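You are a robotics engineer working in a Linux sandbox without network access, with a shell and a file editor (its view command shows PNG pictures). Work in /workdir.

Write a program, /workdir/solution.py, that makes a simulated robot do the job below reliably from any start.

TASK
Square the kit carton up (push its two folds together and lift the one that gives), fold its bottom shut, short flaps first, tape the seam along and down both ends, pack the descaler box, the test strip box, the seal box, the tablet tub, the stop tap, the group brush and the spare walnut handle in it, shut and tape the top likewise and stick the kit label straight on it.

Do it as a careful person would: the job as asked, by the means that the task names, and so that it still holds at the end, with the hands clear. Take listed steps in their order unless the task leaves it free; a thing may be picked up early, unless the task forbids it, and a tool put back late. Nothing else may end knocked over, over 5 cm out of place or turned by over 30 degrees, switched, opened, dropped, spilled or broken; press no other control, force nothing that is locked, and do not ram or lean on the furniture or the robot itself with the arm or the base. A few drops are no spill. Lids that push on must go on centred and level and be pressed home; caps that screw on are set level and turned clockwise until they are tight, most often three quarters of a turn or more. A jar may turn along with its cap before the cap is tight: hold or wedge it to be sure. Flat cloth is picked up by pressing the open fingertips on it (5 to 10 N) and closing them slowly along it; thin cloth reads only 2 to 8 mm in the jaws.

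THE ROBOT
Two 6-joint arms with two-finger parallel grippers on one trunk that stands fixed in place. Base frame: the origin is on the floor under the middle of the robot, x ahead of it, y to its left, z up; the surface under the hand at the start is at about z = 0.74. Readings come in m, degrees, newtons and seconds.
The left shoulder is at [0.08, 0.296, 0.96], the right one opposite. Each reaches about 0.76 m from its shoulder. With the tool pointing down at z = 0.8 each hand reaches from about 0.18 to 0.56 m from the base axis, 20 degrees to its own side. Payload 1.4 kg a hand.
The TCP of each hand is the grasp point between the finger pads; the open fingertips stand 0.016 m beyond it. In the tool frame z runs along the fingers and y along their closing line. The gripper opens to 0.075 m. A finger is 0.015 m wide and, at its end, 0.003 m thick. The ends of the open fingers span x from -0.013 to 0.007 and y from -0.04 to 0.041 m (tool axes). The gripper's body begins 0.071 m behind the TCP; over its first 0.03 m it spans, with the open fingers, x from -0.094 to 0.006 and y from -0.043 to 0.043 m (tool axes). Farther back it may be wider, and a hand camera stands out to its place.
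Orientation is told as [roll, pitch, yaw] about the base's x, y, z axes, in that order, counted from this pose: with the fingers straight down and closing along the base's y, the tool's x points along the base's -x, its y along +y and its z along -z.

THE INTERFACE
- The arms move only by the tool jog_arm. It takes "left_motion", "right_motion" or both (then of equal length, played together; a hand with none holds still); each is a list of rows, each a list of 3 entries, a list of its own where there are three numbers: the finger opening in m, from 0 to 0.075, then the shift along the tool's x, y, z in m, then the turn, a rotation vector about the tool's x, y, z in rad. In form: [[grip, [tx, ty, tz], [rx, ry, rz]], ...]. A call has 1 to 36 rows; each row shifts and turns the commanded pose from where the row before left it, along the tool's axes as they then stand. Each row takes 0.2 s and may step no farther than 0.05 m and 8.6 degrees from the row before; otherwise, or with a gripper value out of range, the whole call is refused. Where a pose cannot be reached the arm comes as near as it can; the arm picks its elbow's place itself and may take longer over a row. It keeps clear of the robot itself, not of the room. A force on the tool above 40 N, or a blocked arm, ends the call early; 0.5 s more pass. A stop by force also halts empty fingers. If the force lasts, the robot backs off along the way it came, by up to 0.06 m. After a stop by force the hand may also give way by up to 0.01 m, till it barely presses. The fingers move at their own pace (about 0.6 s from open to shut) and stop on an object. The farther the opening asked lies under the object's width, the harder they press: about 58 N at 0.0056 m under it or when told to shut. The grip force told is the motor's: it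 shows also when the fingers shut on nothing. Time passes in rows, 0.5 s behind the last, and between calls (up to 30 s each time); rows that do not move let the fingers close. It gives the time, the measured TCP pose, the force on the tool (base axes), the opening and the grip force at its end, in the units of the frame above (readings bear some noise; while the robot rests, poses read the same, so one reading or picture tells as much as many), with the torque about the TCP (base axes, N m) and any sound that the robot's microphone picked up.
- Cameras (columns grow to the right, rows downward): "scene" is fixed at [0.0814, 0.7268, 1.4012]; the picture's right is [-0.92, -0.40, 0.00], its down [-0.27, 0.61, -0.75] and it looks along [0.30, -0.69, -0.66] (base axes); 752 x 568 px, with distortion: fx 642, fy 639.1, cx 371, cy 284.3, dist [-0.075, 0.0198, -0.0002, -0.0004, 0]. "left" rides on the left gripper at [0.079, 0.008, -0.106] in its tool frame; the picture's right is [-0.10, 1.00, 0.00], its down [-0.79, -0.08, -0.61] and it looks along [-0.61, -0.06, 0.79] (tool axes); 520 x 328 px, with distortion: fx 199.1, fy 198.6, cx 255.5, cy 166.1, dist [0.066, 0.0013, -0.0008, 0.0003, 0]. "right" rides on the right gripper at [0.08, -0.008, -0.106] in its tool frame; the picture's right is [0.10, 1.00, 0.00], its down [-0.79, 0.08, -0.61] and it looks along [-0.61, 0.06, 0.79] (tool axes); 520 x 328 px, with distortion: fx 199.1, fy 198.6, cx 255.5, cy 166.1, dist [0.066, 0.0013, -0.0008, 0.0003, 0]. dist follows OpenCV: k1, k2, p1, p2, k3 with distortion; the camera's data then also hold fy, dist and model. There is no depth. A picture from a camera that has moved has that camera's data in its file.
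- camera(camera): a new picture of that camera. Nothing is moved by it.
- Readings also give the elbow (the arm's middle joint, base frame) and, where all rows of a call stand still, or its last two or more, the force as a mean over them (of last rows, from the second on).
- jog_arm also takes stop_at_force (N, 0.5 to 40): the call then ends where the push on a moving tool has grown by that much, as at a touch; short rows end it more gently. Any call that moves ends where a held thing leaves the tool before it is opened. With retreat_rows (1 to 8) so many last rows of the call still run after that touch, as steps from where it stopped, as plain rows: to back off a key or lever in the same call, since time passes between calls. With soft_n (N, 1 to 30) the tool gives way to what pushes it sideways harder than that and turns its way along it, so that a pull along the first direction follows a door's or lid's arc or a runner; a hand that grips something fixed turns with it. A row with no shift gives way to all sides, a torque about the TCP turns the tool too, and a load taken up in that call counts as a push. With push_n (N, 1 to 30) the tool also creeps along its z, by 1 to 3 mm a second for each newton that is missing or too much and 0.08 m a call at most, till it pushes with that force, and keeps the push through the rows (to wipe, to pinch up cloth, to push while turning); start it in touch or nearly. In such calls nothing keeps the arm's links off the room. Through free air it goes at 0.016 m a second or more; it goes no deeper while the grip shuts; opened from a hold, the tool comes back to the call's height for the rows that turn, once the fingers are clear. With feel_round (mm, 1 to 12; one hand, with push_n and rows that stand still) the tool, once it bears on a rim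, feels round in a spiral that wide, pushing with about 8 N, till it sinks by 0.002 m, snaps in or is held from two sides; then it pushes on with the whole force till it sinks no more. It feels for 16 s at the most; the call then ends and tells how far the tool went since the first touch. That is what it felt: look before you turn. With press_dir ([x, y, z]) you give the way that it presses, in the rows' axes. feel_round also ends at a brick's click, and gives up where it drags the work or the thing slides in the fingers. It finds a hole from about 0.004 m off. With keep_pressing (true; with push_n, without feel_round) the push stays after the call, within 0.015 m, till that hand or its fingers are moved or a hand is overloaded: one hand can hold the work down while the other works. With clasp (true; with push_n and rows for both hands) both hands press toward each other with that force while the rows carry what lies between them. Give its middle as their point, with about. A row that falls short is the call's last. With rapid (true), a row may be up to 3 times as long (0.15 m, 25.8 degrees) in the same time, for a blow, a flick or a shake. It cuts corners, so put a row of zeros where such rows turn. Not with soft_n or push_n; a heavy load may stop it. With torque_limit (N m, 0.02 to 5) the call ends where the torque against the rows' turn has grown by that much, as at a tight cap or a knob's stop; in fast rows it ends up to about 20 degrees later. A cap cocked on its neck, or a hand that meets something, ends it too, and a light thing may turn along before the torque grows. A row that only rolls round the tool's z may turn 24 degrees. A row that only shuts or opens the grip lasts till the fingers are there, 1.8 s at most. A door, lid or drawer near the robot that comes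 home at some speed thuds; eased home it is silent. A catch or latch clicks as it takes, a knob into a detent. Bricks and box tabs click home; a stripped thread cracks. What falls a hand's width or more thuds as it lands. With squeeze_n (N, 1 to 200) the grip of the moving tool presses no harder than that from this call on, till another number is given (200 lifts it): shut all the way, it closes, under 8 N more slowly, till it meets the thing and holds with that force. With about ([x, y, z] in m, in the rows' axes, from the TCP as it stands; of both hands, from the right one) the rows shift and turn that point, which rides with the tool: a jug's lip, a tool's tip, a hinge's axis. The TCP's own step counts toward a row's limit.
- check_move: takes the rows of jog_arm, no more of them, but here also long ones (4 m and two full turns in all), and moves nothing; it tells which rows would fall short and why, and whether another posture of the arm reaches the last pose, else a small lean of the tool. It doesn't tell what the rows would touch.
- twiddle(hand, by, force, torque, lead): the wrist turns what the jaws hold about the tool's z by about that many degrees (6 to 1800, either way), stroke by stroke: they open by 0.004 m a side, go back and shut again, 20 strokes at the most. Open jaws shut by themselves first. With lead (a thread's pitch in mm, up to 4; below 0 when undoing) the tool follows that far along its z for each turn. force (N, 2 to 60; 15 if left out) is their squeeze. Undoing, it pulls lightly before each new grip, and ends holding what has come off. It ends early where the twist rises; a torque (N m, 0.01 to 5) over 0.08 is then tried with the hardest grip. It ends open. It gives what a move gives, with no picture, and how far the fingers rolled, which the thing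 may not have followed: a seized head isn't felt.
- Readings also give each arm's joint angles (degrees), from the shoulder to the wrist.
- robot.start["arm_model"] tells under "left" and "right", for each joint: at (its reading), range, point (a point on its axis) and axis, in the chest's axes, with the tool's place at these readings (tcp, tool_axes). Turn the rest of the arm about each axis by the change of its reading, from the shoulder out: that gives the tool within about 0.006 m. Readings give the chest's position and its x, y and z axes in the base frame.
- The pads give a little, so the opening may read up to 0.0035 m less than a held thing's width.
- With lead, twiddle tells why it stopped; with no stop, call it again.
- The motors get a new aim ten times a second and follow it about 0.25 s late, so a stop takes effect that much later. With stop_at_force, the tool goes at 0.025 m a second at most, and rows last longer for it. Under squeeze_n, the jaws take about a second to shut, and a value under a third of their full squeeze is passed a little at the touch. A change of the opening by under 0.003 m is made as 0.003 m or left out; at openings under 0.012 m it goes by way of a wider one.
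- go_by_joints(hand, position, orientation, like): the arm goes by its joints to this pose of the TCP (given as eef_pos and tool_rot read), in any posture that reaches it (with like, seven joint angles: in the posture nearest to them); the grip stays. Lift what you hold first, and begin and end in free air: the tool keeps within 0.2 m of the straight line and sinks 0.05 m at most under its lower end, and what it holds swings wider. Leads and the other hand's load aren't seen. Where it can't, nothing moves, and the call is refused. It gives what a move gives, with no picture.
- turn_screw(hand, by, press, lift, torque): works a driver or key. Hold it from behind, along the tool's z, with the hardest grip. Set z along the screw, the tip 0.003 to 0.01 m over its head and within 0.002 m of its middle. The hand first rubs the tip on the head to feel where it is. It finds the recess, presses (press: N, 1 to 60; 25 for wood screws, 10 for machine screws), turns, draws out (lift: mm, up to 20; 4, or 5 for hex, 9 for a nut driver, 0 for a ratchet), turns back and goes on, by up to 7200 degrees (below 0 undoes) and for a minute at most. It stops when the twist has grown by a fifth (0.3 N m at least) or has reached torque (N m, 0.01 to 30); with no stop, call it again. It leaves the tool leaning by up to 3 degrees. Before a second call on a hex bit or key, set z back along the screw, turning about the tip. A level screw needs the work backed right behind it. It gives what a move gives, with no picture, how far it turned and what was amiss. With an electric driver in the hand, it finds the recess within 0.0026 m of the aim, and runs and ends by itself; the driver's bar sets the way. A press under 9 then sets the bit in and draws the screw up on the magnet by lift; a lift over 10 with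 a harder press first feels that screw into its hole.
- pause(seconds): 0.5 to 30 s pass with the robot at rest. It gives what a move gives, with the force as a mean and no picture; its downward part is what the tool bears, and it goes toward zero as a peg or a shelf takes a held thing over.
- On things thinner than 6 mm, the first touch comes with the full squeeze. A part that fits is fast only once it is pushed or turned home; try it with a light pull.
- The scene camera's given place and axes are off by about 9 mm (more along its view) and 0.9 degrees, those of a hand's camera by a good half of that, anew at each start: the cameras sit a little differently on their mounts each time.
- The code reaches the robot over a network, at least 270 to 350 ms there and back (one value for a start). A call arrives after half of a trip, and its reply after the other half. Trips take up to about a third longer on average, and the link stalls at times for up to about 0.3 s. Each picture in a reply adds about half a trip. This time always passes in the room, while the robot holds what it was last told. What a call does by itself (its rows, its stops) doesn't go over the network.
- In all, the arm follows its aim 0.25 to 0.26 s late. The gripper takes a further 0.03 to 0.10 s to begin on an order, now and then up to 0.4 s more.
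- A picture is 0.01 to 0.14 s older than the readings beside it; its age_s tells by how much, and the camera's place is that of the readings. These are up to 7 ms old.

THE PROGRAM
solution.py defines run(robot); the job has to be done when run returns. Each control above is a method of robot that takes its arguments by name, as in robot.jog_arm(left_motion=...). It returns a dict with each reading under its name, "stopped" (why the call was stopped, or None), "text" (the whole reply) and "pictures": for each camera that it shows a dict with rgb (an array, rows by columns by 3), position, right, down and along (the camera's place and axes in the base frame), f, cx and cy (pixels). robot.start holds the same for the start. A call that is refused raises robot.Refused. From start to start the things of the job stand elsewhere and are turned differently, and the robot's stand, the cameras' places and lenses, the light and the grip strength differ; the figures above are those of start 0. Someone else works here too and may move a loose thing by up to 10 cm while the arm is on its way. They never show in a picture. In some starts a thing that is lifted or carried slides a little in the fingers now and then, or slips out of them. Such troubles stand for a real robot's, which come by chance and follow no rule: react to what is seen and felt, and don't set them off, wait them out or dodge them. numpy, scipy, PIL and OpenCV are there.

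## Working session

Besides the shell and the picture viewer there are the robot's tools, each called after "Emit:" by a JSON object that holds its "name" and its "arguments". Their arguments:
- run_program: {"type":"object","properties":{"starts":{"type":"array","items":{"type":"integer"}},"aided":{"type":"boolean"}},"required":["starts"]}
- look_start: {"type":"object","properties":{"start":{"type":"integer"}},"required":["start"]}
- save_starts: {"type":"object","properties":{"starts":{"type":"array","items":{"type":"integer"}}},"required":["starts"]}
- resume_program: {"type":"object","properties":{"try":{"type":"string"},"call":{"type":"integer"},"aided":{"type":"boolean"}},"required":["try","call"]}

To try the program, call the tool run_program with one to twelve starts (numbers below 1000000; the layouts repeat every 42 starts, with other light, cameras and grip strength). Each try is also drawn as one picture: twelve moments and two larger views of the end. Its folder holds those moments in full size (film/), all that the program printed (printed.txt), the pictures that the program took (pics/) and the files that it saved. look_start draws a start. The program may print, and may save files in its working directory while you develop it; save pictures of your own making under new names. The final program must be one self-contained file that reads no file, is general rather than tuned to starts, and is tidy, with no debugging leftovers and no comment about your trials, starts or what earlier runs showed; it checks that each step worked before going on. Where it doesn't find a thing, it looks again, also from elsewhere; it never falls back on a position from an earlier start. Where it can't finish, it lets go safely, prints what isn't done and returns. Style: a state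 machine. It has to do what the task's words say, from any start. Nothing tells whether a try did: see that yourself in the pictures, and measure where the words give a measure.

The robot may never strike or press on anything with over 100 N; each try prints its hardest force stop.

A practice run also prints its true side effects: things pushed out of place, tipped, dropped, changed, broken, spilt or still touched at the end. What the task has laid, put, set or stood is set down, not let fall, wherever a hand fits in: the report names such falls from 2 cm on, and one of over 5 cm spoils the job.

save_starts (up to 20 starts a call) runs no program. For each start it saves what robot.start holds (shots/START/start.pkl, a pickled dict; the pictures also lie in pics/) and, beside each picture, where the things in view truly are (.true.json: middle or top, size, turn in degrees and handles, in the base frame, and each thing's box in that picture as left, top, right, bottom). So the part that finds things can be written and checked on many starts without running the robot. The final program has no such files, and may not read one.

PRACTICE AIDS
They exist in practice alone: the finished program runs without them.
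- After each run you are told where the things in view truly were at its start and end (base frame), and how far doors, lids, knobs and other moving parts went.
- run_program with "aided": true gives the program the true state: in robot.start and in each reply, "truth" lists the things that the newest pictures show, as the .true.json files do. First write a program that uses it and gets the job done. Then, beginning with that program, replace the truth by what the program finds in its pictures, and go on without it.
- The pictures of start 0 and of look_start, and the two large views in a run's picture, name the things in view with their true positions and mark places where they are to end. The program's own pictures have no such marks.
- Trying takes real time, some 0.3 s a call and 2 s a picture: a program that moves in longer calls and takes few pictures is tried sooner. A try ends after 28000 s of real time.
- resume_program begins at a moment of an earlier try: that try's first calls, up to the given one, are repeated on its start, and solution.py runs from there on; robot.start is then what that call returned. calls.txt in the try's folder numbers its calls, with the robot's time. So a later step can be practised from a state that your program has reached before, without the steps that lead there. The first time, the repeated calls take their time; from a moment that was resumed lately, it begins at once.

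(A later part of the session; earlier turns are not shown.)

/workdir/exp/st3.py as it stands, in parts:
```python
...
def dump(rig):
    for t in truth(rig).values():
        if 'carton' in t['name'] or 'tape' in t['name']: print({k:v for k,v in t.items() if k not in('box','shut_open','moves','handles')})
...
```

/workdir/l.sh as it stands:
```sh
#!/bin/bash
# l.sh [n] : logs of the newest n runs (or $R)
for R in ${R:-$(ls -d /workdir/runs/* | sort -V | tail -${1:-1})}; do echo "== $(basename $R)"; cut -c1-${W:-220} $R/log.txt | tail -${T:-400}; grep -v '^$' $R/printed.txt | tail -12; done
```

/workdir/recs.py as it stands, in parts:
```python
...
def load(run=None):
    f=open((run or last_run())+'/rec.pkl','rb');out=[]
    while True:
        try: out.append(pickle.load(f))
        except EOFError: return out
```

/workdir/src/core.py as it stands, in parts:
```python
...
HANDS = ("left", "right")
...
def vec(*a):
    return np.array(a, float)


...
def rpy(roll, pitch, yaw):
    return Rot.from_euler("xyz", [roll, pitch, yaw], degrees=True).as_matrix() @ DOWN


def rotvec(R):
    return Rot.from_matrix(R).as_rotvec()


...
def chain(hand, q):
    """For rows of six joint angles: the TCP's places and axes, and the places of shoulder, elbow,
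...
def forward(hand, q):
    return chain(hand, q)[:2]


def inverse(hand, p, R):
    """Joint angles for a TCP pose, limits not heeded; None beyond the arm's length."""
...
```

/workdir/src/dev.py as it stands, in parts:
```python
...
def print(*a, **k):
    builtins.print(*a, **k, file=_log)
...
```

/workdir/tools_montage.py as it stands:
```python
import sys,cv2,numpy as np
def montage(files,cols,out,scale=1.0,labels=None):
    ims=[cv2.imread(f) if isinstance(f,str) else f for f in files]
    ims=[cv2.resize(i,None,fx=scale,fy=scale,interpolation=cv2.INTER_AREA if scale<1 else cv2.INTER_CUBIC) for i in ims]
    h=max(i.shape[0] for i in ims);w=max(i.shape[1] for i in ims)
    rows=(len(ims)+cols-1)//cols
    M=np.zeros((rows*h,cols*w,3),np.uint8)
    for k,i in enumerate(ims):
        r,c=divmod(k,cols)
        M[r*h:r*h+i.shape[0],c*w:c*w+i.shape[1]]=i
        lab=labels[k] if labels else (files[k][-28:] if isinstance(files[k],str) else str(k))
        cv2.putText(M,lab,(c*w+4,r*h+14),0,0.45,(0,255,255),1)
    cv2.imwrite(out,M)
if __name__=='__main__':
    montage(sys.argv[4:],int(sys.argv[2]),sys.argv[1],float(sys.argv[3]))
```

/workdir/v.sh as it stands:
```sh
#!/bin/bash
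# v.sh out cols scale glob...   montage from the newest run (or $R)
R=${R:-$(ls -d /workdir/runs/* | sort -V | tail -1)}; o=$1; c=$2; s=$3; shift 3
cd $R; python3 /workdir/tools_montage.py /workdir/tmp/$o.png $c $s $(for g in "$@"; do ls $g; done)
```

Emit:
{"name": "run_program", "arguments": {"starts": [14,8,3], "aided": true}}

```text
start 14: the program ran to its end; ended at 242 s after 161 calls; force stops 0; side effects: none; picture: runs/068_start14/film.png
truly, at the start (base frame, m): kit carton middle [0.415, -0.025, 0.742], turned -90.0 degrees; descaler box middle [0.626, 0.173, 0.757], turned 66.0 degrees; kit carton inside top [0.37, -0.025, 0.828], turned -90.0 degrees; test strip box middle [0.344, 0.323, 0.751], turned -66.0 degrees; seal box middle [0.538, 0.19, 0.753], turned -97.0 degrees; tablet tub middle [0.43, 0.33, 0.759], turned 130.0 degrees; stop tap middle [0.59, 0.268, 0.758], turned 49.0 degrees; group brush middle [0.644, 0.07, 0.755], turned -170.0 degrees; spare walnut handle middle [0.637, -0.099, 0.754], turned 162.0 degrees; kit label middle [0.645, -0.25, 0.815], turned -90.0 degrees; kit carton back bottom flap middle [0.321, -0.195, 0.752], turned to 0.0 degrees (shut 90.0, open 0.0); kit carton front bottom flap middle [0.321, -0.025, 0.742], turned to 0.0 degrees (shut 90.0, open 0.0); kit carton left bottom flap middle [0.325, 0.01, 0.749], turned to 0.0 degrees (shut 90.0, open 0.0); kit carton right bottom flap middle [0.325, -0.23, 0.745], turned to -0.0 degrees (shut 90.0, open 0.0); kit carton back wall middle [0.415, -0.195, 0.752], turned to 178.0 degrees (shut 90.0, open 0.0); kit carton left wall middle [0.415, 0.01, 0.749], turned to 2.0 degrees (shut 90.0, open 0.0)
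truly, at the end (base frame, m): descaler box middle [0.626, 0.173, 0.757], turned 66.0 degrees; kit carton inside top [0.37, -0.025, 0.828], turned -90.0 degrees; test strip box middle [0.344, 0.323, 0.751], turned -66.0 degrees; seal box middle [0.538, 0.19, 0.753], turned -97.0 degrees; tablet tub middle [0.43, 0.33, 0.759], turned 130.0 degrees; stop tap middle [0.59, 0.268, 0.758], turned 49.0 degrees; group brush middle [0.644, 0.07, 0.755], turned -170.0 degrees; spare walnut handle middle [0.637, -0.099, 0.754], turned 162.0 degrees; kit label middle [0.645, -0.25, 0.815], turned -90.0 degrees; kit carton right bottom flap middle [0.325, -0.23, 0.745], turned to -0.0 degrees (shut 90.0, open 0.0); blue tape gun middle [0.443, -0.446, 0.769], turned 2.0 degrees; kit carton back bottom flap middle [0.321, -0.195, 0.752], turned to 0.0 degrees (shut 90.0, open 0.0); kit carton back wall middle [0.415, -0.195, 0.752], turned to 178.0 degrees (shut 90.0, open 0.0); kit carton back top flap middle [0.509, -0.195, 0.752], turned to 0.0 degrees (shut 90.0, open 0.0)
truly, parts that move: kit carton back bottom flap turns from 90 (shut) to 0 (open) degrees: 0 at the start, 0 to 0 on the way, 0 at the end; kit carton front bottom flap turns from 90 (shut) to 0 (open) degrees: 0 at the start, 0 to 0 on the way, 0 at the end; kit carton left bottom flap turns from 90 (shut) to 0 (open) degrees: 0 at the start, 0 to 0 on the way, 0 at the end; kit carton right bottom flap turns from 90 (shut) to 0 (open) degrees: -0 at the start, -0 to -0 on the way, -0 at the end; kit carton back wall turns from 90 (shut) to 0 (open) degrees: 178 at the start, 178 to 178 on the way, 178 at the end; kit carton left wall turns from 90 (shut) to 0 (open) degrees: 2 at the start, 2 to 2 on the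 way, 2 at the end; kit carton right wall turns from 90 (shut) to 0 (open) degrees: 2 at the start, 2 to 2 on the way, 2 at the end; kit carton right top flap turns from 90 (shut) to 0 (open) degrees: -0 at the start, -0 to -0 on the way, -0 at the end

start 8: the program ran to its end; ended at 249 s after 161 calls; force stops 0; side effects: none; picture: runs/068_start8/film.png
truly, at the start (base frame, m): kit carton middle [0.315, -0.025, 0.742], turned -90.0 degrees; descaler box middle [0.42, 0.331, 0.757], turned 96.0 degrees; kit carton inside top [0.27, -0.025, 0.828], turned -90.0 degrees; test strip box middle [0.301, 0.371, 0.751], turned -146.0 degrees; seal box middle [0.517, 0.226, 0.753], turned 14.0 degrees; tablet tub middle [0.382, 0.206, 0.759], turned 27.0 degrees; stop tap middle [0.282, 0.157, 0.758], turned -71.0 degrees; group brush middle [0.527, 0.124, 0.755], turned 45.0 degrees; spare walnut handle middle [0.519, -0.081, 0.754], turned 25.0 degrees; kit label middle [0.545, -0.25, 0.815], turned -90.0 degrees; kit carton front bottom flap middle [0.221, -0.025, 0.742], turned to 0.0 degrees (shut 90.0, open 0.0); kit carton left bottom flap middle [0.225, 0.01, 0.749], turned to 0.0 degrees (shut 90.0, open 0.0); kit carton left wall middle [0.315, 0.01, 0.749], turned to 2.0 degrees (shut 90.0, open 0.0); kit carton back bottom flap middle [0.221, -0.195, 0.752], turned to 0.0 degrees (shut 90.0, open 0.0); kit carton back wall middle [0.315, -0.195, 0.752], turned to 178.0 degrees (shut 90.0, open 0.0); kit carton left top flap middle [0.405, 0.01, 0.749], turned to 0.0 degrees (shut 90.0, open 0.0)
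truly, at the end (base frame, m): kit carton middle [0.315, -0.025, 0.742], turned -90.0 degrees; descaler box middle [0.42, 0.331, 0.757], turned 96.0 degrees; kit carton inside top [0.27, -0.025, 0.828], turned -90.0 degrees; test strip box middle [0.301, 0.371, 0.751], turned -146.0 degrees; seal box middle [0.517, 0.226, 0.753], turned 14.0 degrees; tablet tub middle [0.382, 0.206, 0.759], turned 27.0 degrees; stop tap middle [0.282, 0.157, 0.758], turned -71.0 degrees; group brush middle [0.527, 0.124, 0.755], turned 45.0 degrees; spare walnut handle middle [0.519, -0.081, 0.754], turned 25.0 degrees; kit label middle [0.545, -0.25, 0.815], turned -90.0 degrees; blue tape gun middle [0.343, -0.446, 0.769], turned 2.0 degrees; kit carton right bottom flap middle [0.225, -0.23, 0.745], turned to -0.0 degrees (shut 90.0, open 0.0); kit carton right wall middle [0.315, -0.23, 0.745], turned to 2.0 degrees (shut 90.0, open 0.0); kit carton back bottom flap middle [0.221, -0.195, 0.752], turned to 0.0 degrees (shut 90.0, open 0.0); kit carton back wall middle [0.315, -0.195, 0.752], turned to 178.0 degrees (shut 90.0, open 0.0); kit carton back top flap middle [0.409, -0.195, 0.752], turned to 0.0 degrees (shut 90.0, open 0.0)
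truly, parts that move: kit carton front bottom flap turns from 90 (shut) to 0 (open) degrees: 0 at the start, 0 to 0 on the way, 0 at the end; kit carton left bottom flap turns from 90 (shut) to 0 (open) degrees: 0 at the start, 0 to 0 on the way, 0 at the end; kit carton left wall turns from 90 (shut) to 0 (open) degrees: 2 at the start, 2 to 2 on the way, 2 at the end; kit carton back bottom flap turns from 90 (shut) to 0 (open) degrees: 0 at the start, 0 to 0 on the way, 0 at the end; kit carton back wall turns from 90 (shut) to 0 (open) degrees: 178 at the start, 178 to 178 on the way, 178 at the end; kit carton left top flap turns from 90 (shut) to 0 (open) degrees: 0 at the start, 0 to 0 on the way, 0 at the end; kit carton back top flap turns from 90 (shut) to 0 (open) degrees: 0 at the start, 0 to 0 on the way, 0 at the end; kit carton front top flap turns from 90 (shut) to 0 (open) degrees: 0 at the start, 0 to 0 on the way, 0 at the end

start 3: the program ran to its end; ended at 232 s after 161 calls; force stops 0; side effects: none; picture: runs/068_start3/film.png
truly, at the start (base frame, m): kit carton middle [0.34, -0.158, 0.742], turned -80.0 degrees; descaler box middle [0.374, 0.074, 0.757], turned 102.0 degrees; kit carton inside top [0.296, -0.166, 0.828], turned -80.0 degrees; test strip box middle [0.248, 0.134, 0.751], turned -142.0 degrees; seal box middle [0.554, 0.106, 0.753], turned 170.0 degrees; tablet tub middle [0.377, 0.232, 0.759], turned -21.0 degrees; stop tap middle [0.501, 0.2, 0.758], turned 17.0 degrees; group brush middle [0.582, -0.017, 0.755], turned 146.0 degrees; spare walnut handle middle [0.541, -0.151, 0.754], turned -87.0 degrees; kit label middle [0.566, -0.343, 0.815], turned -116.0 degrees; kit carton left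 wall middle [0.334, -0.124, 0.749], turned to 2.0 degrees (shut 90.0, open 0.0); kit carton front bottom flap middle [0.248, -0.174, 0.742], turned to 0.0 degrees (shut 90.0, open 0.0); kit carton left bottom flap middle [0.245, -0.139, 0.749], turned to 0.0 degrees (shut 90.0, open 0.0); kit carton back wall middle [0.369, -0.326, 0.752], turned to 178.0 degrees (shut 90.0, open 0.0); kit carton back bottom flap middle [0.276, -0.341, 0.752], turned to 0.0 degrees (shut 90.0, open 0.0); kit carton front top flap middle [0.433, -0.142, 0.742], turned to 0.0 degrees (shut 90.0, open 0.0)
truly, at the end (base frame, m): descaler box middle [0.374, 0.074, 0.757], turned 102.0 degrees; kit carton inside top [0.296, -0.166, 0.828], turned -80.0 degrees; test strip box middle [0.248, 0.134, 0.751], turned -142.0 degrees; seal box middle [0.554, 0.106, 0.753], turned 170.0 degrees; tablet tub middle [0.377, 0.232, 0.759], turned -21.0 degrees; stop tap middle [0.501, 0.2, 0.758], turned 17.0 degrees; group brush middle [0.582, -0.017, 0.755], turned 146.0 degrees; spare walnut handle middle [0.541, -0.151, 0.754], turned -87.0 degrees; kit label middle [0.566, -0.343, 0.815], turned -116.0 degrees; kit carton back bottom flap middle [0.276, -0.341, 0.752], turned to 0.0 degrees (shut 90.0, open 0.0); kit carton right bottom flap middle [0.286, -0.375, 0.745], turned to -0.0 degrees (shut 90.0, open 0.0); kit carton back wall middle [0.369, -0.326, 0.752], turned to 178.0 degrees (shut 90.0, open 0.0); kit carton front bottom flap middle [0.248, -0.174, 0.742], turned to 0.0 degrees (shut 90.0, open 0.0); kit carton back top flap middle [0.461, -0.31, 0.752], turned to 0.0 degrees (shut 90.0, open 0.0); kit carton left bottom flap middle [0.245, -0.139, 0.749], turned to 0.0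 degrees (shut 90.0, open 0.0); kit carton left wall middle [0.334, -0.124, 0.749], turned to 2.0 degrees (shut 90.0, open 0.0)
truly, parts that move: kit carton left wall turns from 90 (shut) to 0 (open) degrees: 2 at the start, 2 to 2 on the way, 2 at the end; kit carton front bottom flap turns from 90 (shut) to 0 (open) degrees: 0 at the start, 0 to 0 on the way, 0 at the end; kit carton left bottom flap turns from 90 (shut) to 0 (open) degrees: 0 at the start, 0 to 0 on the way, 0 at the end; kit carton back wall turns from 90 (shut) to 0 (open) degrees: 178 at the start, 178 to 178 on the way, 178 at the end; kit carton back bottom flap turns from 90 (shut) to 0 (open) degrees: 0 at the start, 0 to 0 on the way, 0 at the end; kit carton front top flap turns from 90 (shut) to 0 (open) degrees: 0 at the start, 0 to 0 on the way, 0 at the end; kit carton right bottom flap turns from 90 (shut) to 0 (open) degrees: -0 at the start, -0 to -0 on the way, -0 at the end; kit carton back top flap turns from 90 (shut) to 0 (open) degrees: 0 at the start, 0 to 0 on the way, 0 at the end
```

```bash
cd /workdir; ./l.sh 3; ls -d runs/06[89]* runs/07*; ls -la runs/068*/; ./v.sh a 5 0.6 'pics/0[0-2][0-9]_left.png' 'pics/0[0-2][0-9]_scene.png'
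```

```text
== 068_start3
== 068_start8
== 068_start14
runs/068_start14
runs/068_start3
runs/068_start8
runs/068_start14/:
total 29072
drwxr-xr-x  4 agent agent     4096 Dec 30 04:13 .
drwxr-xr-x 74 agent agent     4096 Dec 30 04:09 ..
-rw-r--r--  1 agent agent 28117077 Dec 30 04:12 cal.pkl
-rw-r--r--  1 agent agent     2885 Jan  1  1970 calls.txt
drwxr-xr-x  2 agent agent     4096 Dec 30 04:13 film
-rw-r--r--  1 agent agent  1385719 Jan  1  1970 film.png
-rw-r--r--  1 agent agent        0 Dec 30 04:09 log.txt
drwxr-xr-x  2 agent agent     4096 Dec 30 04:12 pics
-rw-r--r--  1 agent agent        0 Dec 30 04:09 printed.txt
-rw-r--r--  1 agent agent   220975 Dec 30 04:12 rec.pkl
-rw-r--r--  1 agent agent    20446 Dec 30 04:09 solution.py

runs/068_start3/:
total 29128
drwxr-xr-x  4 agent agent     4096 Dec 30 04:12 .
drwxr-xr-x 74 agent agent     4096 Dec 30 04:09 ..
-rw-r--r--  1 agent agent 28115734 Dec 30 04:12 cal.pkl
-rw-r--r--  1 agent agent     2878 Jan  1  1970 calls.txt
drwxr-xr-x  2 agent agent     4096 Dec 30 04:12 film
-rw-r--r--  1 agent agent  1439758 Jan  1  1970 film.png
-rw-r--r--  1 agent agent        0 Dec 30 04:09 log.txt
drwxr-xr-x  2 agent agent     4096 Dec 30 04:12 pics
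-rw-r--r--  1 agent agent        0 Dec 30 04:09 printed.txt
-rw-r--r--  1 agent agent   221466 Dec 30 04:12 rec.pkl
-rw-r--r--  1 agent agent    20446 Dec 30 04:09 solution.py

runs/068_start8/:
total 29084
drwxr-xr-x  4 agent agent     4096 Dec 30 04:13 .
drwxr-xr-x 74 agent agent     4096 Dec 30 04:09 ..
-rw-r--r--  1 agent agent 28115482 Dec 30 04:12 cal.pkl
-rw-r--r--  1 agent agent     2884 Jan  1  1970 calls.txt
drwxr-xr-x  2 agent agent     4096 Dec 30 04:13 film
-rw-r--r--  1 agent agent  1398337 Jan  1  1970 film.png
-rw-r--r--  1 agent agent        0 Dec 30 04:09 log.txt
drwxr-xr-x  2 agent agent     4096 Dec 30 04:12 pics
-rw-r--r--  1 agent agent        0 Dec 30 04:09 printed.txt
-rw-r--r--  1 agent agent   219074 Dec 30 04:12 rec.pkl
-rw-r--r--  1 agent agent    20446 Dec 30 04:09 solution.pyls: cannot access 'runs/07*': No such file or directory
```

```bash
cd /workdir
cat > tmp/calib0.py <<'E'
import pickle,sys,time
exec(open('src/core.py').read())
np.set_printoptions(suppress=True,linewidth=200,precision=2)
def feats(p):
    g=cv2.cvtColor(p['rgb'],cv2.COLOR_RGB2GRAY)
    k,d=cv2.SIFT_create(1200,contrastThreshold=0.015).detectAndCompute(g,None)
    uv=np.array([x.pt for x in k])-0.25;d=np.sqrt(d/d.sum(1,keepdims=True))
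    K=np.array([[p['f'],0,p['cx']],[0,p['fy'],p['cy']],[0,0,1]])
    n=cv2.undistortPoints(uv[:,None],K,np.array(p['dist'],float))[:,0]
    r=np.c_[n,np.ones(len(n))];return uv,r/np.linalg.norm(r,axis=1,keepdims=True),d
def match(a,b):
    S=a[2]@b[2].T;j=S.argmax(1);i=np.arange(len(j));best=S[i,j];mut=S.argmax(0)[j]==i;S[i,j]=-1
    ok=mut&(1-best<0.64*(1-S.max(1)));return i[ok],j[ok]
for s in sys.argv[1:]:
    D=pickle.load(open(f'runs/068_start{s}/cal.pkl','rb'));t=time.time()
    F=[feats(p) for p in D];print([len(f[0]) for f in F],time.time()-t)
    M=[]
    for a in range(len(D)):
        for b in range(a):
            i,j=match(F[a],F[b]);ok=np.linalg.norm(F[a][0][i]-F[b][0][j],axis=1)>3
            if ok.sum()>=6: M.append((a,b,i[ok],j[ok]))
    print(len(M),sum(len(m[2]) for m in M),'scene',sum(len(m[2]) for m in M if m[1]==0),time.time()-t)
    pickle.dump(([{k:v for k,v in p.items() if k!='rgb'} for p in D],[f[:2] for f in F],M),open(f'tmp/m{s}.pkl','wb'))
E
python3 tmp/calib0.py 14 8 3; R=runs/068_start3 ./v.sh a 4 0.7 'pics/00[0-9]_left.png' 'pics/01[0-9]_left.png' 'pics/02[0-9]_left.png' 'pics/09[0-9]_right.png' 'pics/00[1-9]_scene.png'
```

```text
[990, 1200, 1153, 1201, 1200, 1078, 1135, 1083, 964, 818, 1200, 1200, 1200, 889, 954, 1117, 1169, 1200, 1200, 1088, 1068, 1195, 1134, 1200, 898, 986, 1131, 1200, 1012, 1157, 1026, 1011, 811, 1026, 870, 1200, 812, 1201, 1187, 1147, 1200, 1200, 1118, 1131, 1200, 920, 1020, 971, 966, 1200, 1173, 955, 1087] 2.8176157474517822
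1378 79707 scene 2885 7.599372625350952
[1012, 1200, 1200, 1200, 1200, 1200, 1200, 1200, 1200, 1200, 982, 1200, 1200, 1200, 1201, 1188, 1200, 1183, 1152, 1200, 1200, 1201, 1200, 1200, 1200, 1200, 1200, 865, 960, 1102, 846, 790, 798, 1072, 729, 1022, 920, 964, 1058, 877, 914, 855, 766, 898, 846, 807, 1179, 750, 785, 697, 976, 791, 865] 2.827209949493408
1378 69746 scene 1559 7.326168775558472
[1200, 1200, 761, 819, 735, 1027, 1200, 1014, 1121, 1200, 1200, 1107, 1200, 1112, 958, 1200, 1200, 1002, 1200, 1200, 961, 1200, 1170, 1200, 1075, 1171, 1015, 1091, 1067, 1120, 1064, 1027, 1049, 652, 931, 1200, 1172, 1174, 1111, 1003, 1200, 1095, 814, 1193, 1200, 1132, 1116, 1032, 1200, 940, 1162, 860, 920] 2.521787166595459
1378 94227 scene 3173 7.051037073135376ls: cannot access 'pics/09[0-9]_right.png': No such file or directory
```

View /workdir/tmp/a.png

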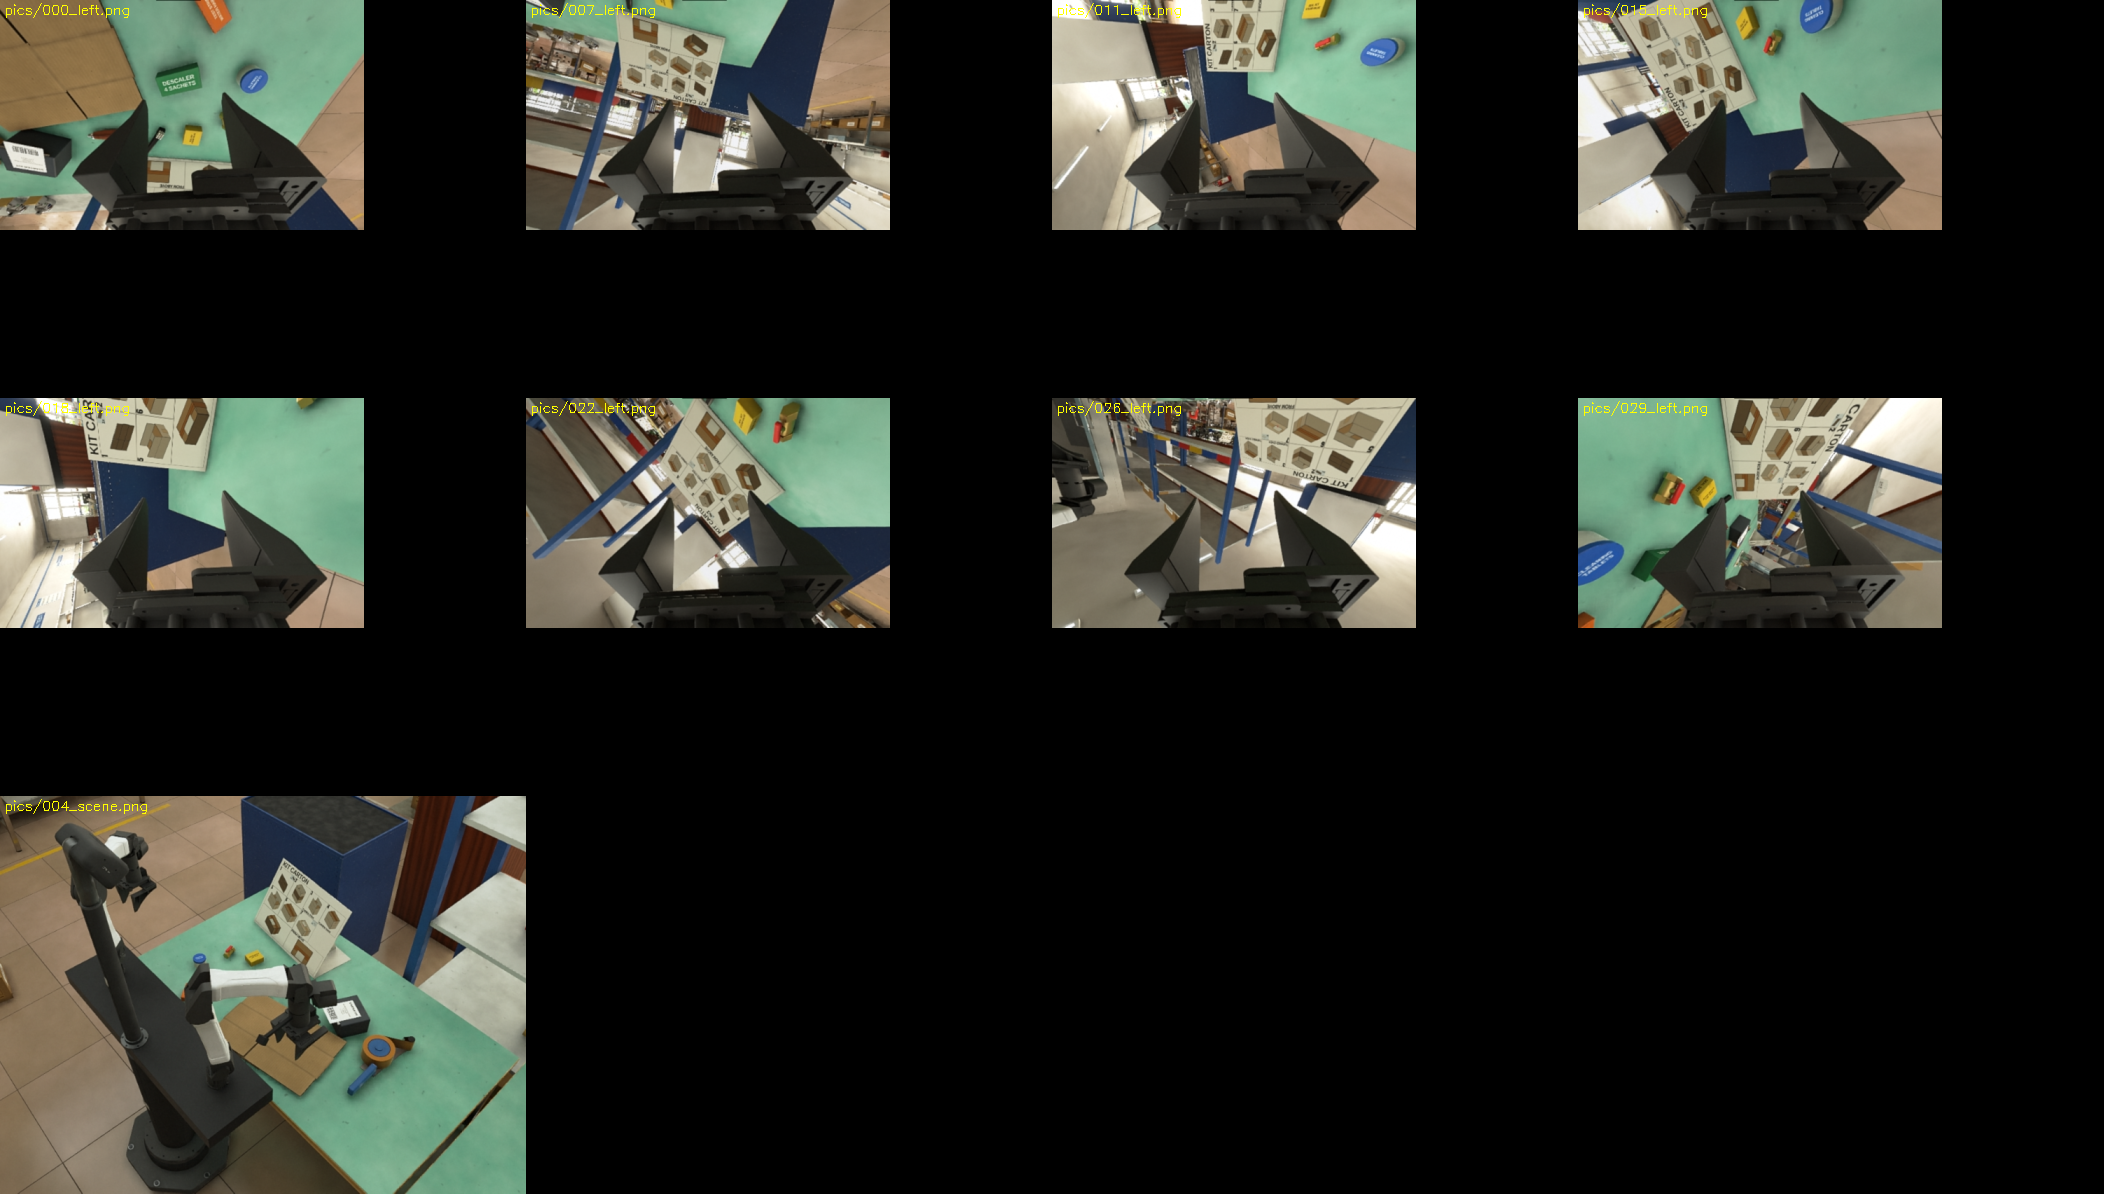

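```bash
cd /workdir; cat > tmp/calib1.py <<'E'
import pickle,sys,time
import scipy.sparse as sp
exec(open('src/core.py').read())
np.set_printoptions(suppress=True,linewidth=200,precision=2)
def load(s):
    D,F,M=pickle.load(open(f'tmp/m{s}.pkl','rb'))
    A=np.concatenate([np.full(len(m[2]),m[0]) for m in M]);B=np.concatenate([np.full(len(m[2]),m[1]) for m in M])
    ra=np.vstack([F[m[0]][1][m[2]] for m in M]);rb=np.vstack([F[m[1]][1][m[3]] for m in M])
    ua=np.vstack([F[m[0]][0][m[2]] for m in M]);ub=np.vstack([F[m[1]][0][m[3]] for m in M])
    fing=lambda u,I:(I>0)&(u[:,1]>130)&(np.abs(u[:,0]-280)<200)&((u[:,1]>250)|(np.abs(np.abs(u[:,0]-262)-60-(u[:,1]-130)*0.5)<15+(u[:,1]-130)*0.55))
    ok=~fing(ua,A)&~fing(ub,B)
    C=np.array([p['position'] for p in D]);R=np.array([Rot.from_matrix(np.array([p['right'],p['down'],p['along']]).T).as_matrix() for p in D])
    ok&=np.linalg.norm(C[A]-C[B],axis=1)>0.03
    return D,C,R,(A[ok],B[ok],ra[ok],rb[ok])
def normal(C,R,M,scale):
    A,B,ra,rb=M;a=np.einsum('nij,nj->ni',R[A],ra);b=np.einsum('nij,nj->ni',R[B],rb);t=C[B]-C[A];L=np.linalg.norm(t,axis=1,keepdims=True);t=t/L
    ab=np.cross(a,b);ta=np.cross(t,a);tb=np.cross(t,b);n=np.sqrt((ta**2+tb**2).sum(1,keepdims=True)+0.01);e=(t*ab).sum(1,keepdims=True)
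    dt=(ab-t*e)/L;J=np.hstack([-dt,np.cross(a,-tb),dt,np.cross(b,ta)])/n;e=(e/n)[:,0]
    w=1/(1+(e/scale)**2)/scale
    cols=np.hstack([A[:,None]*6+np.arange(6),B[:,None]*6+np.arange(6)])
    Js=sp.csr_matrix(((J*w[:,None]).ravel(),cols.ravel(),np.arange(len(e)+1)*12),shape=(len(e),6*len(C)))
    return (Js.T@Js).toarray(),Js.T@(w*e),e
def free(C0,R0,M):
    C,R=C0.copy(),R0.copy();W=np.tile([1/0.01]*3+[1/0.05]*3,len(C))**2
    for scale in np.geomspace(0.08,0.002,25):
        H,g,e=normal(C,R,M,scale);x=np.c_[C-C0,rotvec(R@R0.transpose(0,2,1))].ravel()
        d=-np.linalg.solve(H*0.1+np.diag(W),g*0.1+W*x).reshape(-1,6);C+=d[:,:3];R=Rot.from_rotvec(d[:,3:]).as_matrix()@R
    print('inl',(np.abs(e)<0.005).mean(),'med px',np.median(np.abs(e))*199)
    return C,R
if __name__=='__main__':
  for s in sys.argv[1:]:
    D,C0,R0,M=load(s);t=time.time();C,R=free(C0,R0,M);print(len(M[0]),time.time()-t)
    pickle.dump((C,R),open(f'tmp/f{s}.pkl','wb'))
    for k,p in enumerate(D):
        if s!=sys.argv[1] or k%2: continue
        if k==0: print('scene',(C[0]-C0[0])*1000,np.degrees(rotvec(R[0]@R0[0].T)));continue
        h=p['cam'];pt,Rt=vec(*p['read'][h+'_eef_pos']),rpy(*p['read'][h+'_tool_rot']);dR=R[k]@R0[k].T
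        print(h[0],p['q'].round(0),inverse(h,C[k]+dR@(pt-C0[k]),dR@Rt)-inverse(h,pt,Rt),(C[k]-C0[k])*1000)
E
python3 tmp/calib1.py 14 8 3
```

```text
inl 0.6774961953285251 med px 0.29548461953246874
60452 1.1403214931488037
scene [-11.22   4.4   -9.32] [ 0.27 -1.41 -0.88]
l [-22.  19.  92.  36.  35. -30.] [-0.12 -0.34 -1.77  0.73 -2.26  3.27] [ 0.4  -6.34 12.19]
l [-0. -1. 75. 68. 72.  2.] [-0.46  0.51 -3.04  2.38 -1.28  1.73] [-3.75 -3.1  10.69]
l [ 17.   8.  94.  23.  73. -70.] [-0.24 -1.18 -0.04  2.   -1.46  0.87] [-7.    0.9   1.76]
l [   2.   10.  117.    8.   62. -107.] [-0.88 -0.53 -0.9   2.16 -2.15  0.82] [-1.38  3.48  0.87]
l [ 25. -21. 128.  18.  72.  33.] [-1.69  0.1  -1.31  2.26 -1.42 -0.29] [0.99 5.7  5.71]
l [ 32. -50. 126.  43. 108. -29.] [-0.67 -1.51  1.77 -0.89 -1.62 -0.13] [-0.91  0.77 -6.81]
l [ 64. -13. 138. -15. 133. -89.] [-1.19 -1.6   3.81 -2.96 -2.41 -2.02] [ 2.42  8.68 -8.13]
l [ 65.   5.  99.  50. 141.  57.] [-0.61 -1.27  1.54 -1.01  1.07 -1.41] [ 3.5   8.01 -0.59]
l [ 34.  24.  64.  35.  89. -40.] [ 0.14 -1.2   1.14  0.83 -0.77  0.37] [-6.55  1.53  0.39]
l [ 29.  37.  67.  30. 112.  50.] [-0.36  0.14 -2.41  1.81  0.05  0.12] [ 3.53  1.44 10.14]
l [ 50.  33.  41.  78. 132.  92.] [-0.    0.66 -2.9   2.49  1.04  0.15] [0.14 3.46 5.85]
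l [-24.  28.  89.  25.  23.  49.] [-0.14  0.3  -2.06 -0.78 -1.83  4.39] [ 4.81  2.63 15.67]
l [  1. -32. 118.  37.  72.  48.] [-1.62  0.58 -1.4   1.13 -2.24  0.89] [0.41 2.08 8.21]
r [-12. -20. 103.  62.  46.  20.] [ 1.61 -1.93  2.23 -0.2  -0.29  1.39] [-9.32  7.43 -1.93]
r [ -1. -28. 101.  53.  76. -97.] [-1.09 -0.26  1.27  2.05 -0.99 -2.24] [-0.86 -2.39 -9.34]
r [ -18.  -53.  148.   20.   34. -109.] [ 1.86  2.24  2.34 -4.78  1.54  1.46] [  9.33   1.81 -14.08]
r [  0. -48. 148.   9.  73.  86.] [ 3.82  2.23  0.28 -0.17  3.18 -0.34] [  2.73   9.72 -10.42]
r [ 40. -20. 131.  21.  86. -88.] [-2.7   1.97 -0.97  2.66 -0.85 -4.92] [11.52 -6.32 -1.88]
r [  1.  20.  91.  27.  43. -78.] [-0.86  2.   -2.98  3.96 -0.9  -2.24] [ 4.29 -5.6  -2.97]
r [-22.  11.  63.  79.  41. -60.] [-0.59 -1.54  2.94  1.15 -1.97 -1.4 ] [-9.17  3.78 -6.27]
r [ 8. 10. 67. 68. 59. 65.] [ 0.89  0.58 -2.34  3.64 -0.01 -0.69] [-7.25  2.7   5.75]
r [ 66.  14.  65.  61. 141.  11.] [-1.01 -0.5   3.04  0.56  0.49 -4.52] [  5.15 -16.9   -2.85]
r [ 79.  28.  89.  41. 153. -36.] [-2.82  0.51  1.37 -0.9   0.8  -7.36] [19.68 -4.05  6.89]
r [ 36.  32.  89.  22. 143.  78.] [-0.7   3.39 -5.51  4.69 -0.42 -3.73] [ 3.8  -5.42 -6.37]
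r [26. 22. 93. 19. 62.  2.] [-1.27  1.29 -2.49  5.03 -0.49 -3.41] [  4.05 -13.88   0.7 ]
r [ 1. 35. 32. 77. 76. 48.] [ 0.38 -1.21  1.46  2.33 -0.76 -1.13] [-12.99   0.92   2.45]
inl 0.6735020950394871 med px 0.3104495114715545
51789 0.979205846786499
inl 0.7120377875289975 med px 0.24151972489361376
71558 1.294661045074463
```

```bash
cd /workdir; cat > tmp/calib2.py <<'E'
exec(open('tmp/calib1.py').read().split("if __name__")[0])
def grav(h,q):
    def pot(q):
        p,R,(sh,el,kn,wr,mo)=chain(h,q)
        return 9.81*(1.2*(sh+el)[...,2]/2+0.85*(el+kn)[...,2]/2+0.45*kn[...,2]+0.35*wr[...,2]+0.9*(p+R@vec(-0.035,0,-0.11))[...,2])
    return np.stack([-(pot(q+0.01*e)-pot(q-0.01*e))/np.radians(0.02) for e in np.eye(6)],-1)
def data(s):
    D,C0,R0,M=load(s);C,R=pickle.load(open(f'tmp/f{s}.pkl','rb'));out={}
    for h in HANDS:
        I=[k for k,p in enumerate(D) if p['cam']==h];q=np.array([D[k]['q'] for k in I])
        out[h]=dict(q=q,C0=C0[I],R0=R0[I],C=C[I],R=R[I],g=grav(h,q),dq=np.sign(np.diff(q,axis=0,prepend=q[:1]*0+q.mean(0))))
    return out
def fit(dat,feat,show=False):
    B={h:feat(d) for h,d in dat.items()};nf=B['left'].shape[-1];n=6*nf+6
    def res(x):
        out=[];S=Rot.from_rotvec(x[-7:-4]/100).as_matrix()
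        for i,(h,d) in enumerate(dat.items()):
            y=x[i*n:(i+1)*n];dq=(B[h]*y[6:].reshape(6,nf)).sum(-1)
            p0,T0=forward(h,d['q']);p1,T1=forward(h,d['q']+dq);dR=T1@T0.transpose(0,2,1)
            Rc=dR@d['R0'];Cc=p1+np.einsum('nij,nj->ni',dR,d['C0']-p0)+Rc@y[:3]/1000;Rc=Rc@Rot.from_rotvec(np.radians(y[3:6])).as_matrix()
            Cm=(d['C']-vec(0.4,0,1))@S.T*(1+x[-1]/100)+vec(0.4,0,1)+x[-4:-1]/1000;Rm=S@d['R']
            out.append(np.c_[(Cm-Cc)*1000,np.degrees(rotvec(Rm@Rc.transpose(0,2,1)))*4])
        return np.vstack(out)
    r=least_squares(lambda x:np.r_[res(x).ravel(),x*0.1],np.zeros(2*n+7),loss='soft_l1',f_scale=2);e=res(r.x)
    k=np.sqrt(e.size/(e.size-len(r.x)))
    print(f' mm {np.sqrt((e[:,:3]**2).sum(1).mean())*k:.1f} deg {np.sqrt((e[:,3:]**2).sum(1).mean())/4*k:.2f}',end=' |')
    if show:
        print()
        for i in range(2): print(r.x[i*n:i*n+6]);print(r.x[i*n+6:(i+1)*n].reshape(6,nf).T)
        print(r.x[-7:])
    return r.x,e
one=lambda d:np.ones_like(d['q']);S=lambda d,k:np.sin(np.radians(d['q']*k));Cc=lambda d,k:np.cos(np.radians(d['q']*k))
if __name__=='__main__':
  DD=[data(s) for s in (14,8,3)]
  for name,f in dict(const=lambda d:[one(d)],grav=lambda d:[one(d),d['g']],dirn=lambda d:[one(d),d['dq']],lin=lambda d:[one(d),d['q']/60],h1=lambda d:[one(d),S(d,1),Cc(d,1)],h2=lambda d:[one(d),S(d,2),Cc(d,2)],h3=lambda d:[one(d),S(d,3),Cc(d,3)],sg=lambda d:[one(d),np.tanh(d['g']/0.05)],gd=lambda d:[one(d),d['g'],d['dq']],gds=lambda d:[one(d),d['g'],d['dq'],np.tanh(d['g']/0.05)]).items():
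    print(name,end=':')
    for dat in DD: fit(dat,lambda d:np.stack(f(d),-1))
    print()
E
time python3 tmp/calib2.py
```

```text
const: mm 2.7 deg 0.40 | mm 3.5 deg 0.54 | mm 2.5 deg 0.35 |
grav: mm 2.6 deg 0.38 | mm 3.3 deg 0.49 | mm 2.4 deg 0.30 |
dirn: mm 2.6 deg 0.39 | mm 3.4 deg 0.52 | mm 2.4 deg 0.33 |
lin: mm 2.6 deg 0.38 | mm 3.3 deg 0.50 | mm 2.2 deg 0.32 |
h1: mm 2.5 deg 0.40 | mm 3.3 deg 0.46 | mm 2.2 deg 0.32 |
h2: mm 2.5 deg 0.41 | mm 3.3 deg 0.50 | mm 2.2 deg 0.33 |
h3: mm 2.5 deg 0.43 | mm 3.3 deg 0.53 | mm 2.3 deg 0.34 |
sg: mm 2.8 deg 0.38 | mm 3.5 deg 0.52 | mm 2.5 deg 0.33 |
gd: mm 2.5 deg 0.37 | mm 3.3 deg 0.49 | mm 2.4 deg 0.29 |
gds: mm 2.6 deg 0.38 | mm 3.3 deg 0.49 | mm 2.4 deg 0.29 |
real	0m11.080s
user	0m21.499s
sys	0m0.075s
```

```bash
cd /workdir; cat > tmp/calib3.py <<'E'
exec(open('tmp/calib2.py').read().split("if __name__")[0])
def cams(D,C0,R0,x,G):
    C,R=C0.copy(),R0.copy()
    C[0]+=x[0:3]/1000;R[0]=R0[0]@Rot.from_rotvec(np.radians(x[3:6])).as_matrix()
    for i,h in enumerate(HANDS):
        I,q,g,dq=G[h];y=x[6+12*i:18+12*i];z=x[30:]
        p0,T0=forward(h,q);p1,T1=forward(h,q+y[6:]+g*z[:6]+np.tanh(g/0.05)*z[6:12]+dq*z[12:18]);dR=T1@T0.transpose(0,2,1)
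        Rc=dR@R0[I];C[I]=p1+np.einsum('nij,nj->ni',dR,C0[I]-p0)+Rc@y[:3]/1000;R[I]=Rc@Rot.from_rotvec(np.radians(y[3:6])).as_matrix()
    return C,R
def solve(s,extra,keep=None):
    D,C0,R0,M=load(s);G={}
    if keep is not None:
        ok=np.isin(M[0],keep)&np.isin(M[1],keep);M=tuple(m[ok] for m in M)
    for h in HANDS:
        I=[k for k,p in enumerate(D) if p['cam']==h];q=np.array([D[k]['q'] for k in I]);G[h]=I,q,grav(h,q),np.sign(np.diff(q,axis=0,prepend=q[:1]))
    sig=np.r_[[8]*3,[0.8]*3,([4]*3+[0.5]*3+[2]*6)*2,extra];x=np.zeros(len(sig))
    for scale in np.geomspace(0.08,0.003,22):
        C,R=cams(D,C0,R0,x,G);H,g,e=normal(C,R,M,scale)
        J=[]
        for d in np.eye(len(x))*0.01:
            C1,R1=cams(D,C0,R0,x+d,G);J.append(np.c_[C1-C,rotvec(R1@R.transpose(0,2,1))].ravel()/0.01)
        J=np.array(J);x-=np.linalg.solve(J@H@J.T*0.1+np.diag(sig**-2.),J@g*0.1+x*sig**-2.)
    return x,e
if __name__=='__main__':
  for s in (14,8,3):
    for extra in ([1e-4]*18,[0.5]*6+[1e-4]*12,[0.5]*18):
        x,e=solve(s,extra);print(s,'inl %.3f med %.3f'%((np.abs(e)<0.005).mean(),np.median(np.abs(e))*199),'scene',x[:6]);print('   L',x[6:18],'R',x[18:30]);print('   ',x[30:])
        pickle.dump(x,open(f'tmp/x{s}_{int(sum(extra))}.pkl','wb'))
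E
time python3 tmp/calib3.py
```

```text
Traceback (most recent call last):
  File "/workdir/tmp/calib3.py", line 1, in <module>
    exec(open('tmp/calib2.py').read().split("if __name__")[0])
    ~~~~^^^^^^^^^^^^^^^^^^^^^^^^^^^^^^^^^^^^^^^^^^^^^^^^^^^^^^
  File "<string>", line 1
    exec(open('tmp/calib1.py').read().split("
                                            ^
SyntaxError: unterminated string literal (detected at line 1)

real	0m0.043s
user	0m0.028s
sys	0m0.008s
```

```bash
cd /workdir; sed -i '1s/.*/exec(open("tmp\/calib2.py").read().split("\\nif __name__")[0])/' tmp/calib3.py; time python3 tmp/calib3.py
```

```text
14 inl 0.657 med 0.494 scene [-5.5  -3.29 -4.85 -0.72  0.01  1.12]
   L [-4.83  3.06 -3.16 -0.65  0.19  0.1   0.38  0.66 -0.02  2.36 -1.36  2.49] R [ 1.85 -1.75 -9.25  0.14  0.2   0.14 -1.41  1.12 -0.06  4.83 -1.09 -2.99]
    [ 0.  0.  0.  0.  0.  0.  0.  0. -0.  0.  0.  0. -0. -0.  0. -0.  0. -0.]
14 inl 0.667 med 0.440 scene [-5.76 -2.06 -7.17 -0.88 -0.06  1.28]
   L [-4.12  2.42 -1.01 -0.58  0.17 -0.01  0.58 -0.26  0.3   2.37 -1.36  2.51] R [ 1.73 -3.17 -6.75  0.17  0.16  0.26 -1.4   0.05  0.4   4.83 -1.07 -3.02]
    [ 0.    0.05  0.02  0.44  1.22  0.47  0.    0.    0.    0.    0.    0.   -0.   -0.    0.   -0.    0.   -0.  ]
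14 inl 0.674 med 0.385 scene [-4.85 -0.9  -8.12 -0.93 -0.07  1.26]
   L [-4.17  2.43 -1.02 -0.54  0.16 -0.01  0.53 -0.19  0.36  1.85 -1.35  2.51] R [ 1.51 -4.61 -6.    0.09  0.19  0.23 -1.38  0.2   0.2   4.55 -1.1  -3.05]
    [ 0.    0.04  0.01  0.45  1.01  0.03  0.    0.03  0.04  0.4   0.08  0.05 -0.1  -0.01  0.   -0.01 -0.04 -0.07]
8 inl 0.650 med 0.520 scene [-0.3   5.86  1.13  0.08 -0.48 -0.17]
   L [ -4.11   0.25 -12.21  -0.05   0.48   0.22   0.44   1.3   -0.18  -0.23   0.86   3.7 ] R [ 0.82  1.38 -5.47 -0.14  0.66  0.08 -0.54  1.09  0.48  0.21 -0.65 -3.97]
    [ 0.  0. -0. -0.  0. -0.  0.  0.  0. -0.  0. -0. -0. -0. -0.  0.  0. -0.]
8 inl 0.659 med 0.480 scene [-0.53  5.13  0.29 -0.04 -0.29 -0.23]
   L [ -4.    -0.29 -11.17  -0.06   0.5    0.18   0.58   0.39   0.68  -0.28   0.85   3.66] R [ 0.43  0.15 -3.63 -0.16  0.69  0.11 -0.42  0.3   0.96  0.48 -0.69 -3.86]
    [ 0.    0.05 -0.03  0.24  0.96  0.02  0.    0.    0.    0.    0.    0.   -0.   -0.   -0.    0.    0.   -0.  ]
8 inl 0.671 med 0.371 scene [-0.22  5.11  0.22  0.02 -0.24 -0.2 ]
   L [ -3.38  -0.78 -10.16  -0.06   0.46   0.14   0.63   0.3    0.13  -0.25   0.85   3.65] R [ 0.3  -0.44 -2.15 -0.17  0.69  0.11 -0.47  0.28  0.3   0.63 -0.7  -4.  ]
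    [ 0.    0.04  0.01  0.36  0.87 -0.02  0.    0.11  0.03  0.1   0.07 -0.05 -0.11 -0.01  0.    0.01 -0.01 -0.05]
3 inl 0.695 med 0.410 scene [ 0.93  0.5   1.37 -0.08 -0.1  -0.64]
   L [-5.12  3.07  3.25 -0.44  0.12  0.17 -2.6   1.16  0.01  0.94 -2.07  2.73] R [ 6.97 -2.38 -7.96 -0.45  0.57  0.44  1.25  1.36 -0.33 -3.67  0.19  2.4 ]
    [ 0.  0.  0. -0.  0.  0.  0.  0. -0.  0.  0.  0. -0.  0.  0. -0.  0. -0.]
3 inl 0.703 med 0.361 scene [ 1.25  2.46  0.26 -0.14 -0.2  -0.65]
   L [-4.71  2.88  4.29 -0.45  0.09  0.14 -2.59  0.13  0.31  1.08 -2.09  2.76] R [ 6.79 -2.38 -5.97 -0.32  0.6   0.41  1.51  0.26 -0.27 -3.24  0.17  2.53]
    [ 0.    0.05  0.05  0.17  0.75  0.93  0.    0.    0.    0.    0.    0.   -0.   -0.    0.   -0.    0.   -0.  ]
3 inl 0.711 med 0.289 scene [ 1.82  2.77  0.15 -0.17 -0.21 -0.7 ]
   L [-4.82  3.03  4.79 -0.38  0.13  0.07 -2.66 -0.23  0.55  0.73 -2.1   2.75] R [ 6.63 -3.43 -4.69 -0.32  0.65  0.39  1.54 -0.32  0.19 -3.69  0.18  2.49]
    [ 0.    0.06  0.02  0.29  0.49  0.02  0.    0.45  0.05  0.08  0.14  0.06 -0.1  -0.01 -0.   -0.02 -0.02 -0.04]
real	0m12.981s
user	0m24.658s
sys	0m0.680s
```

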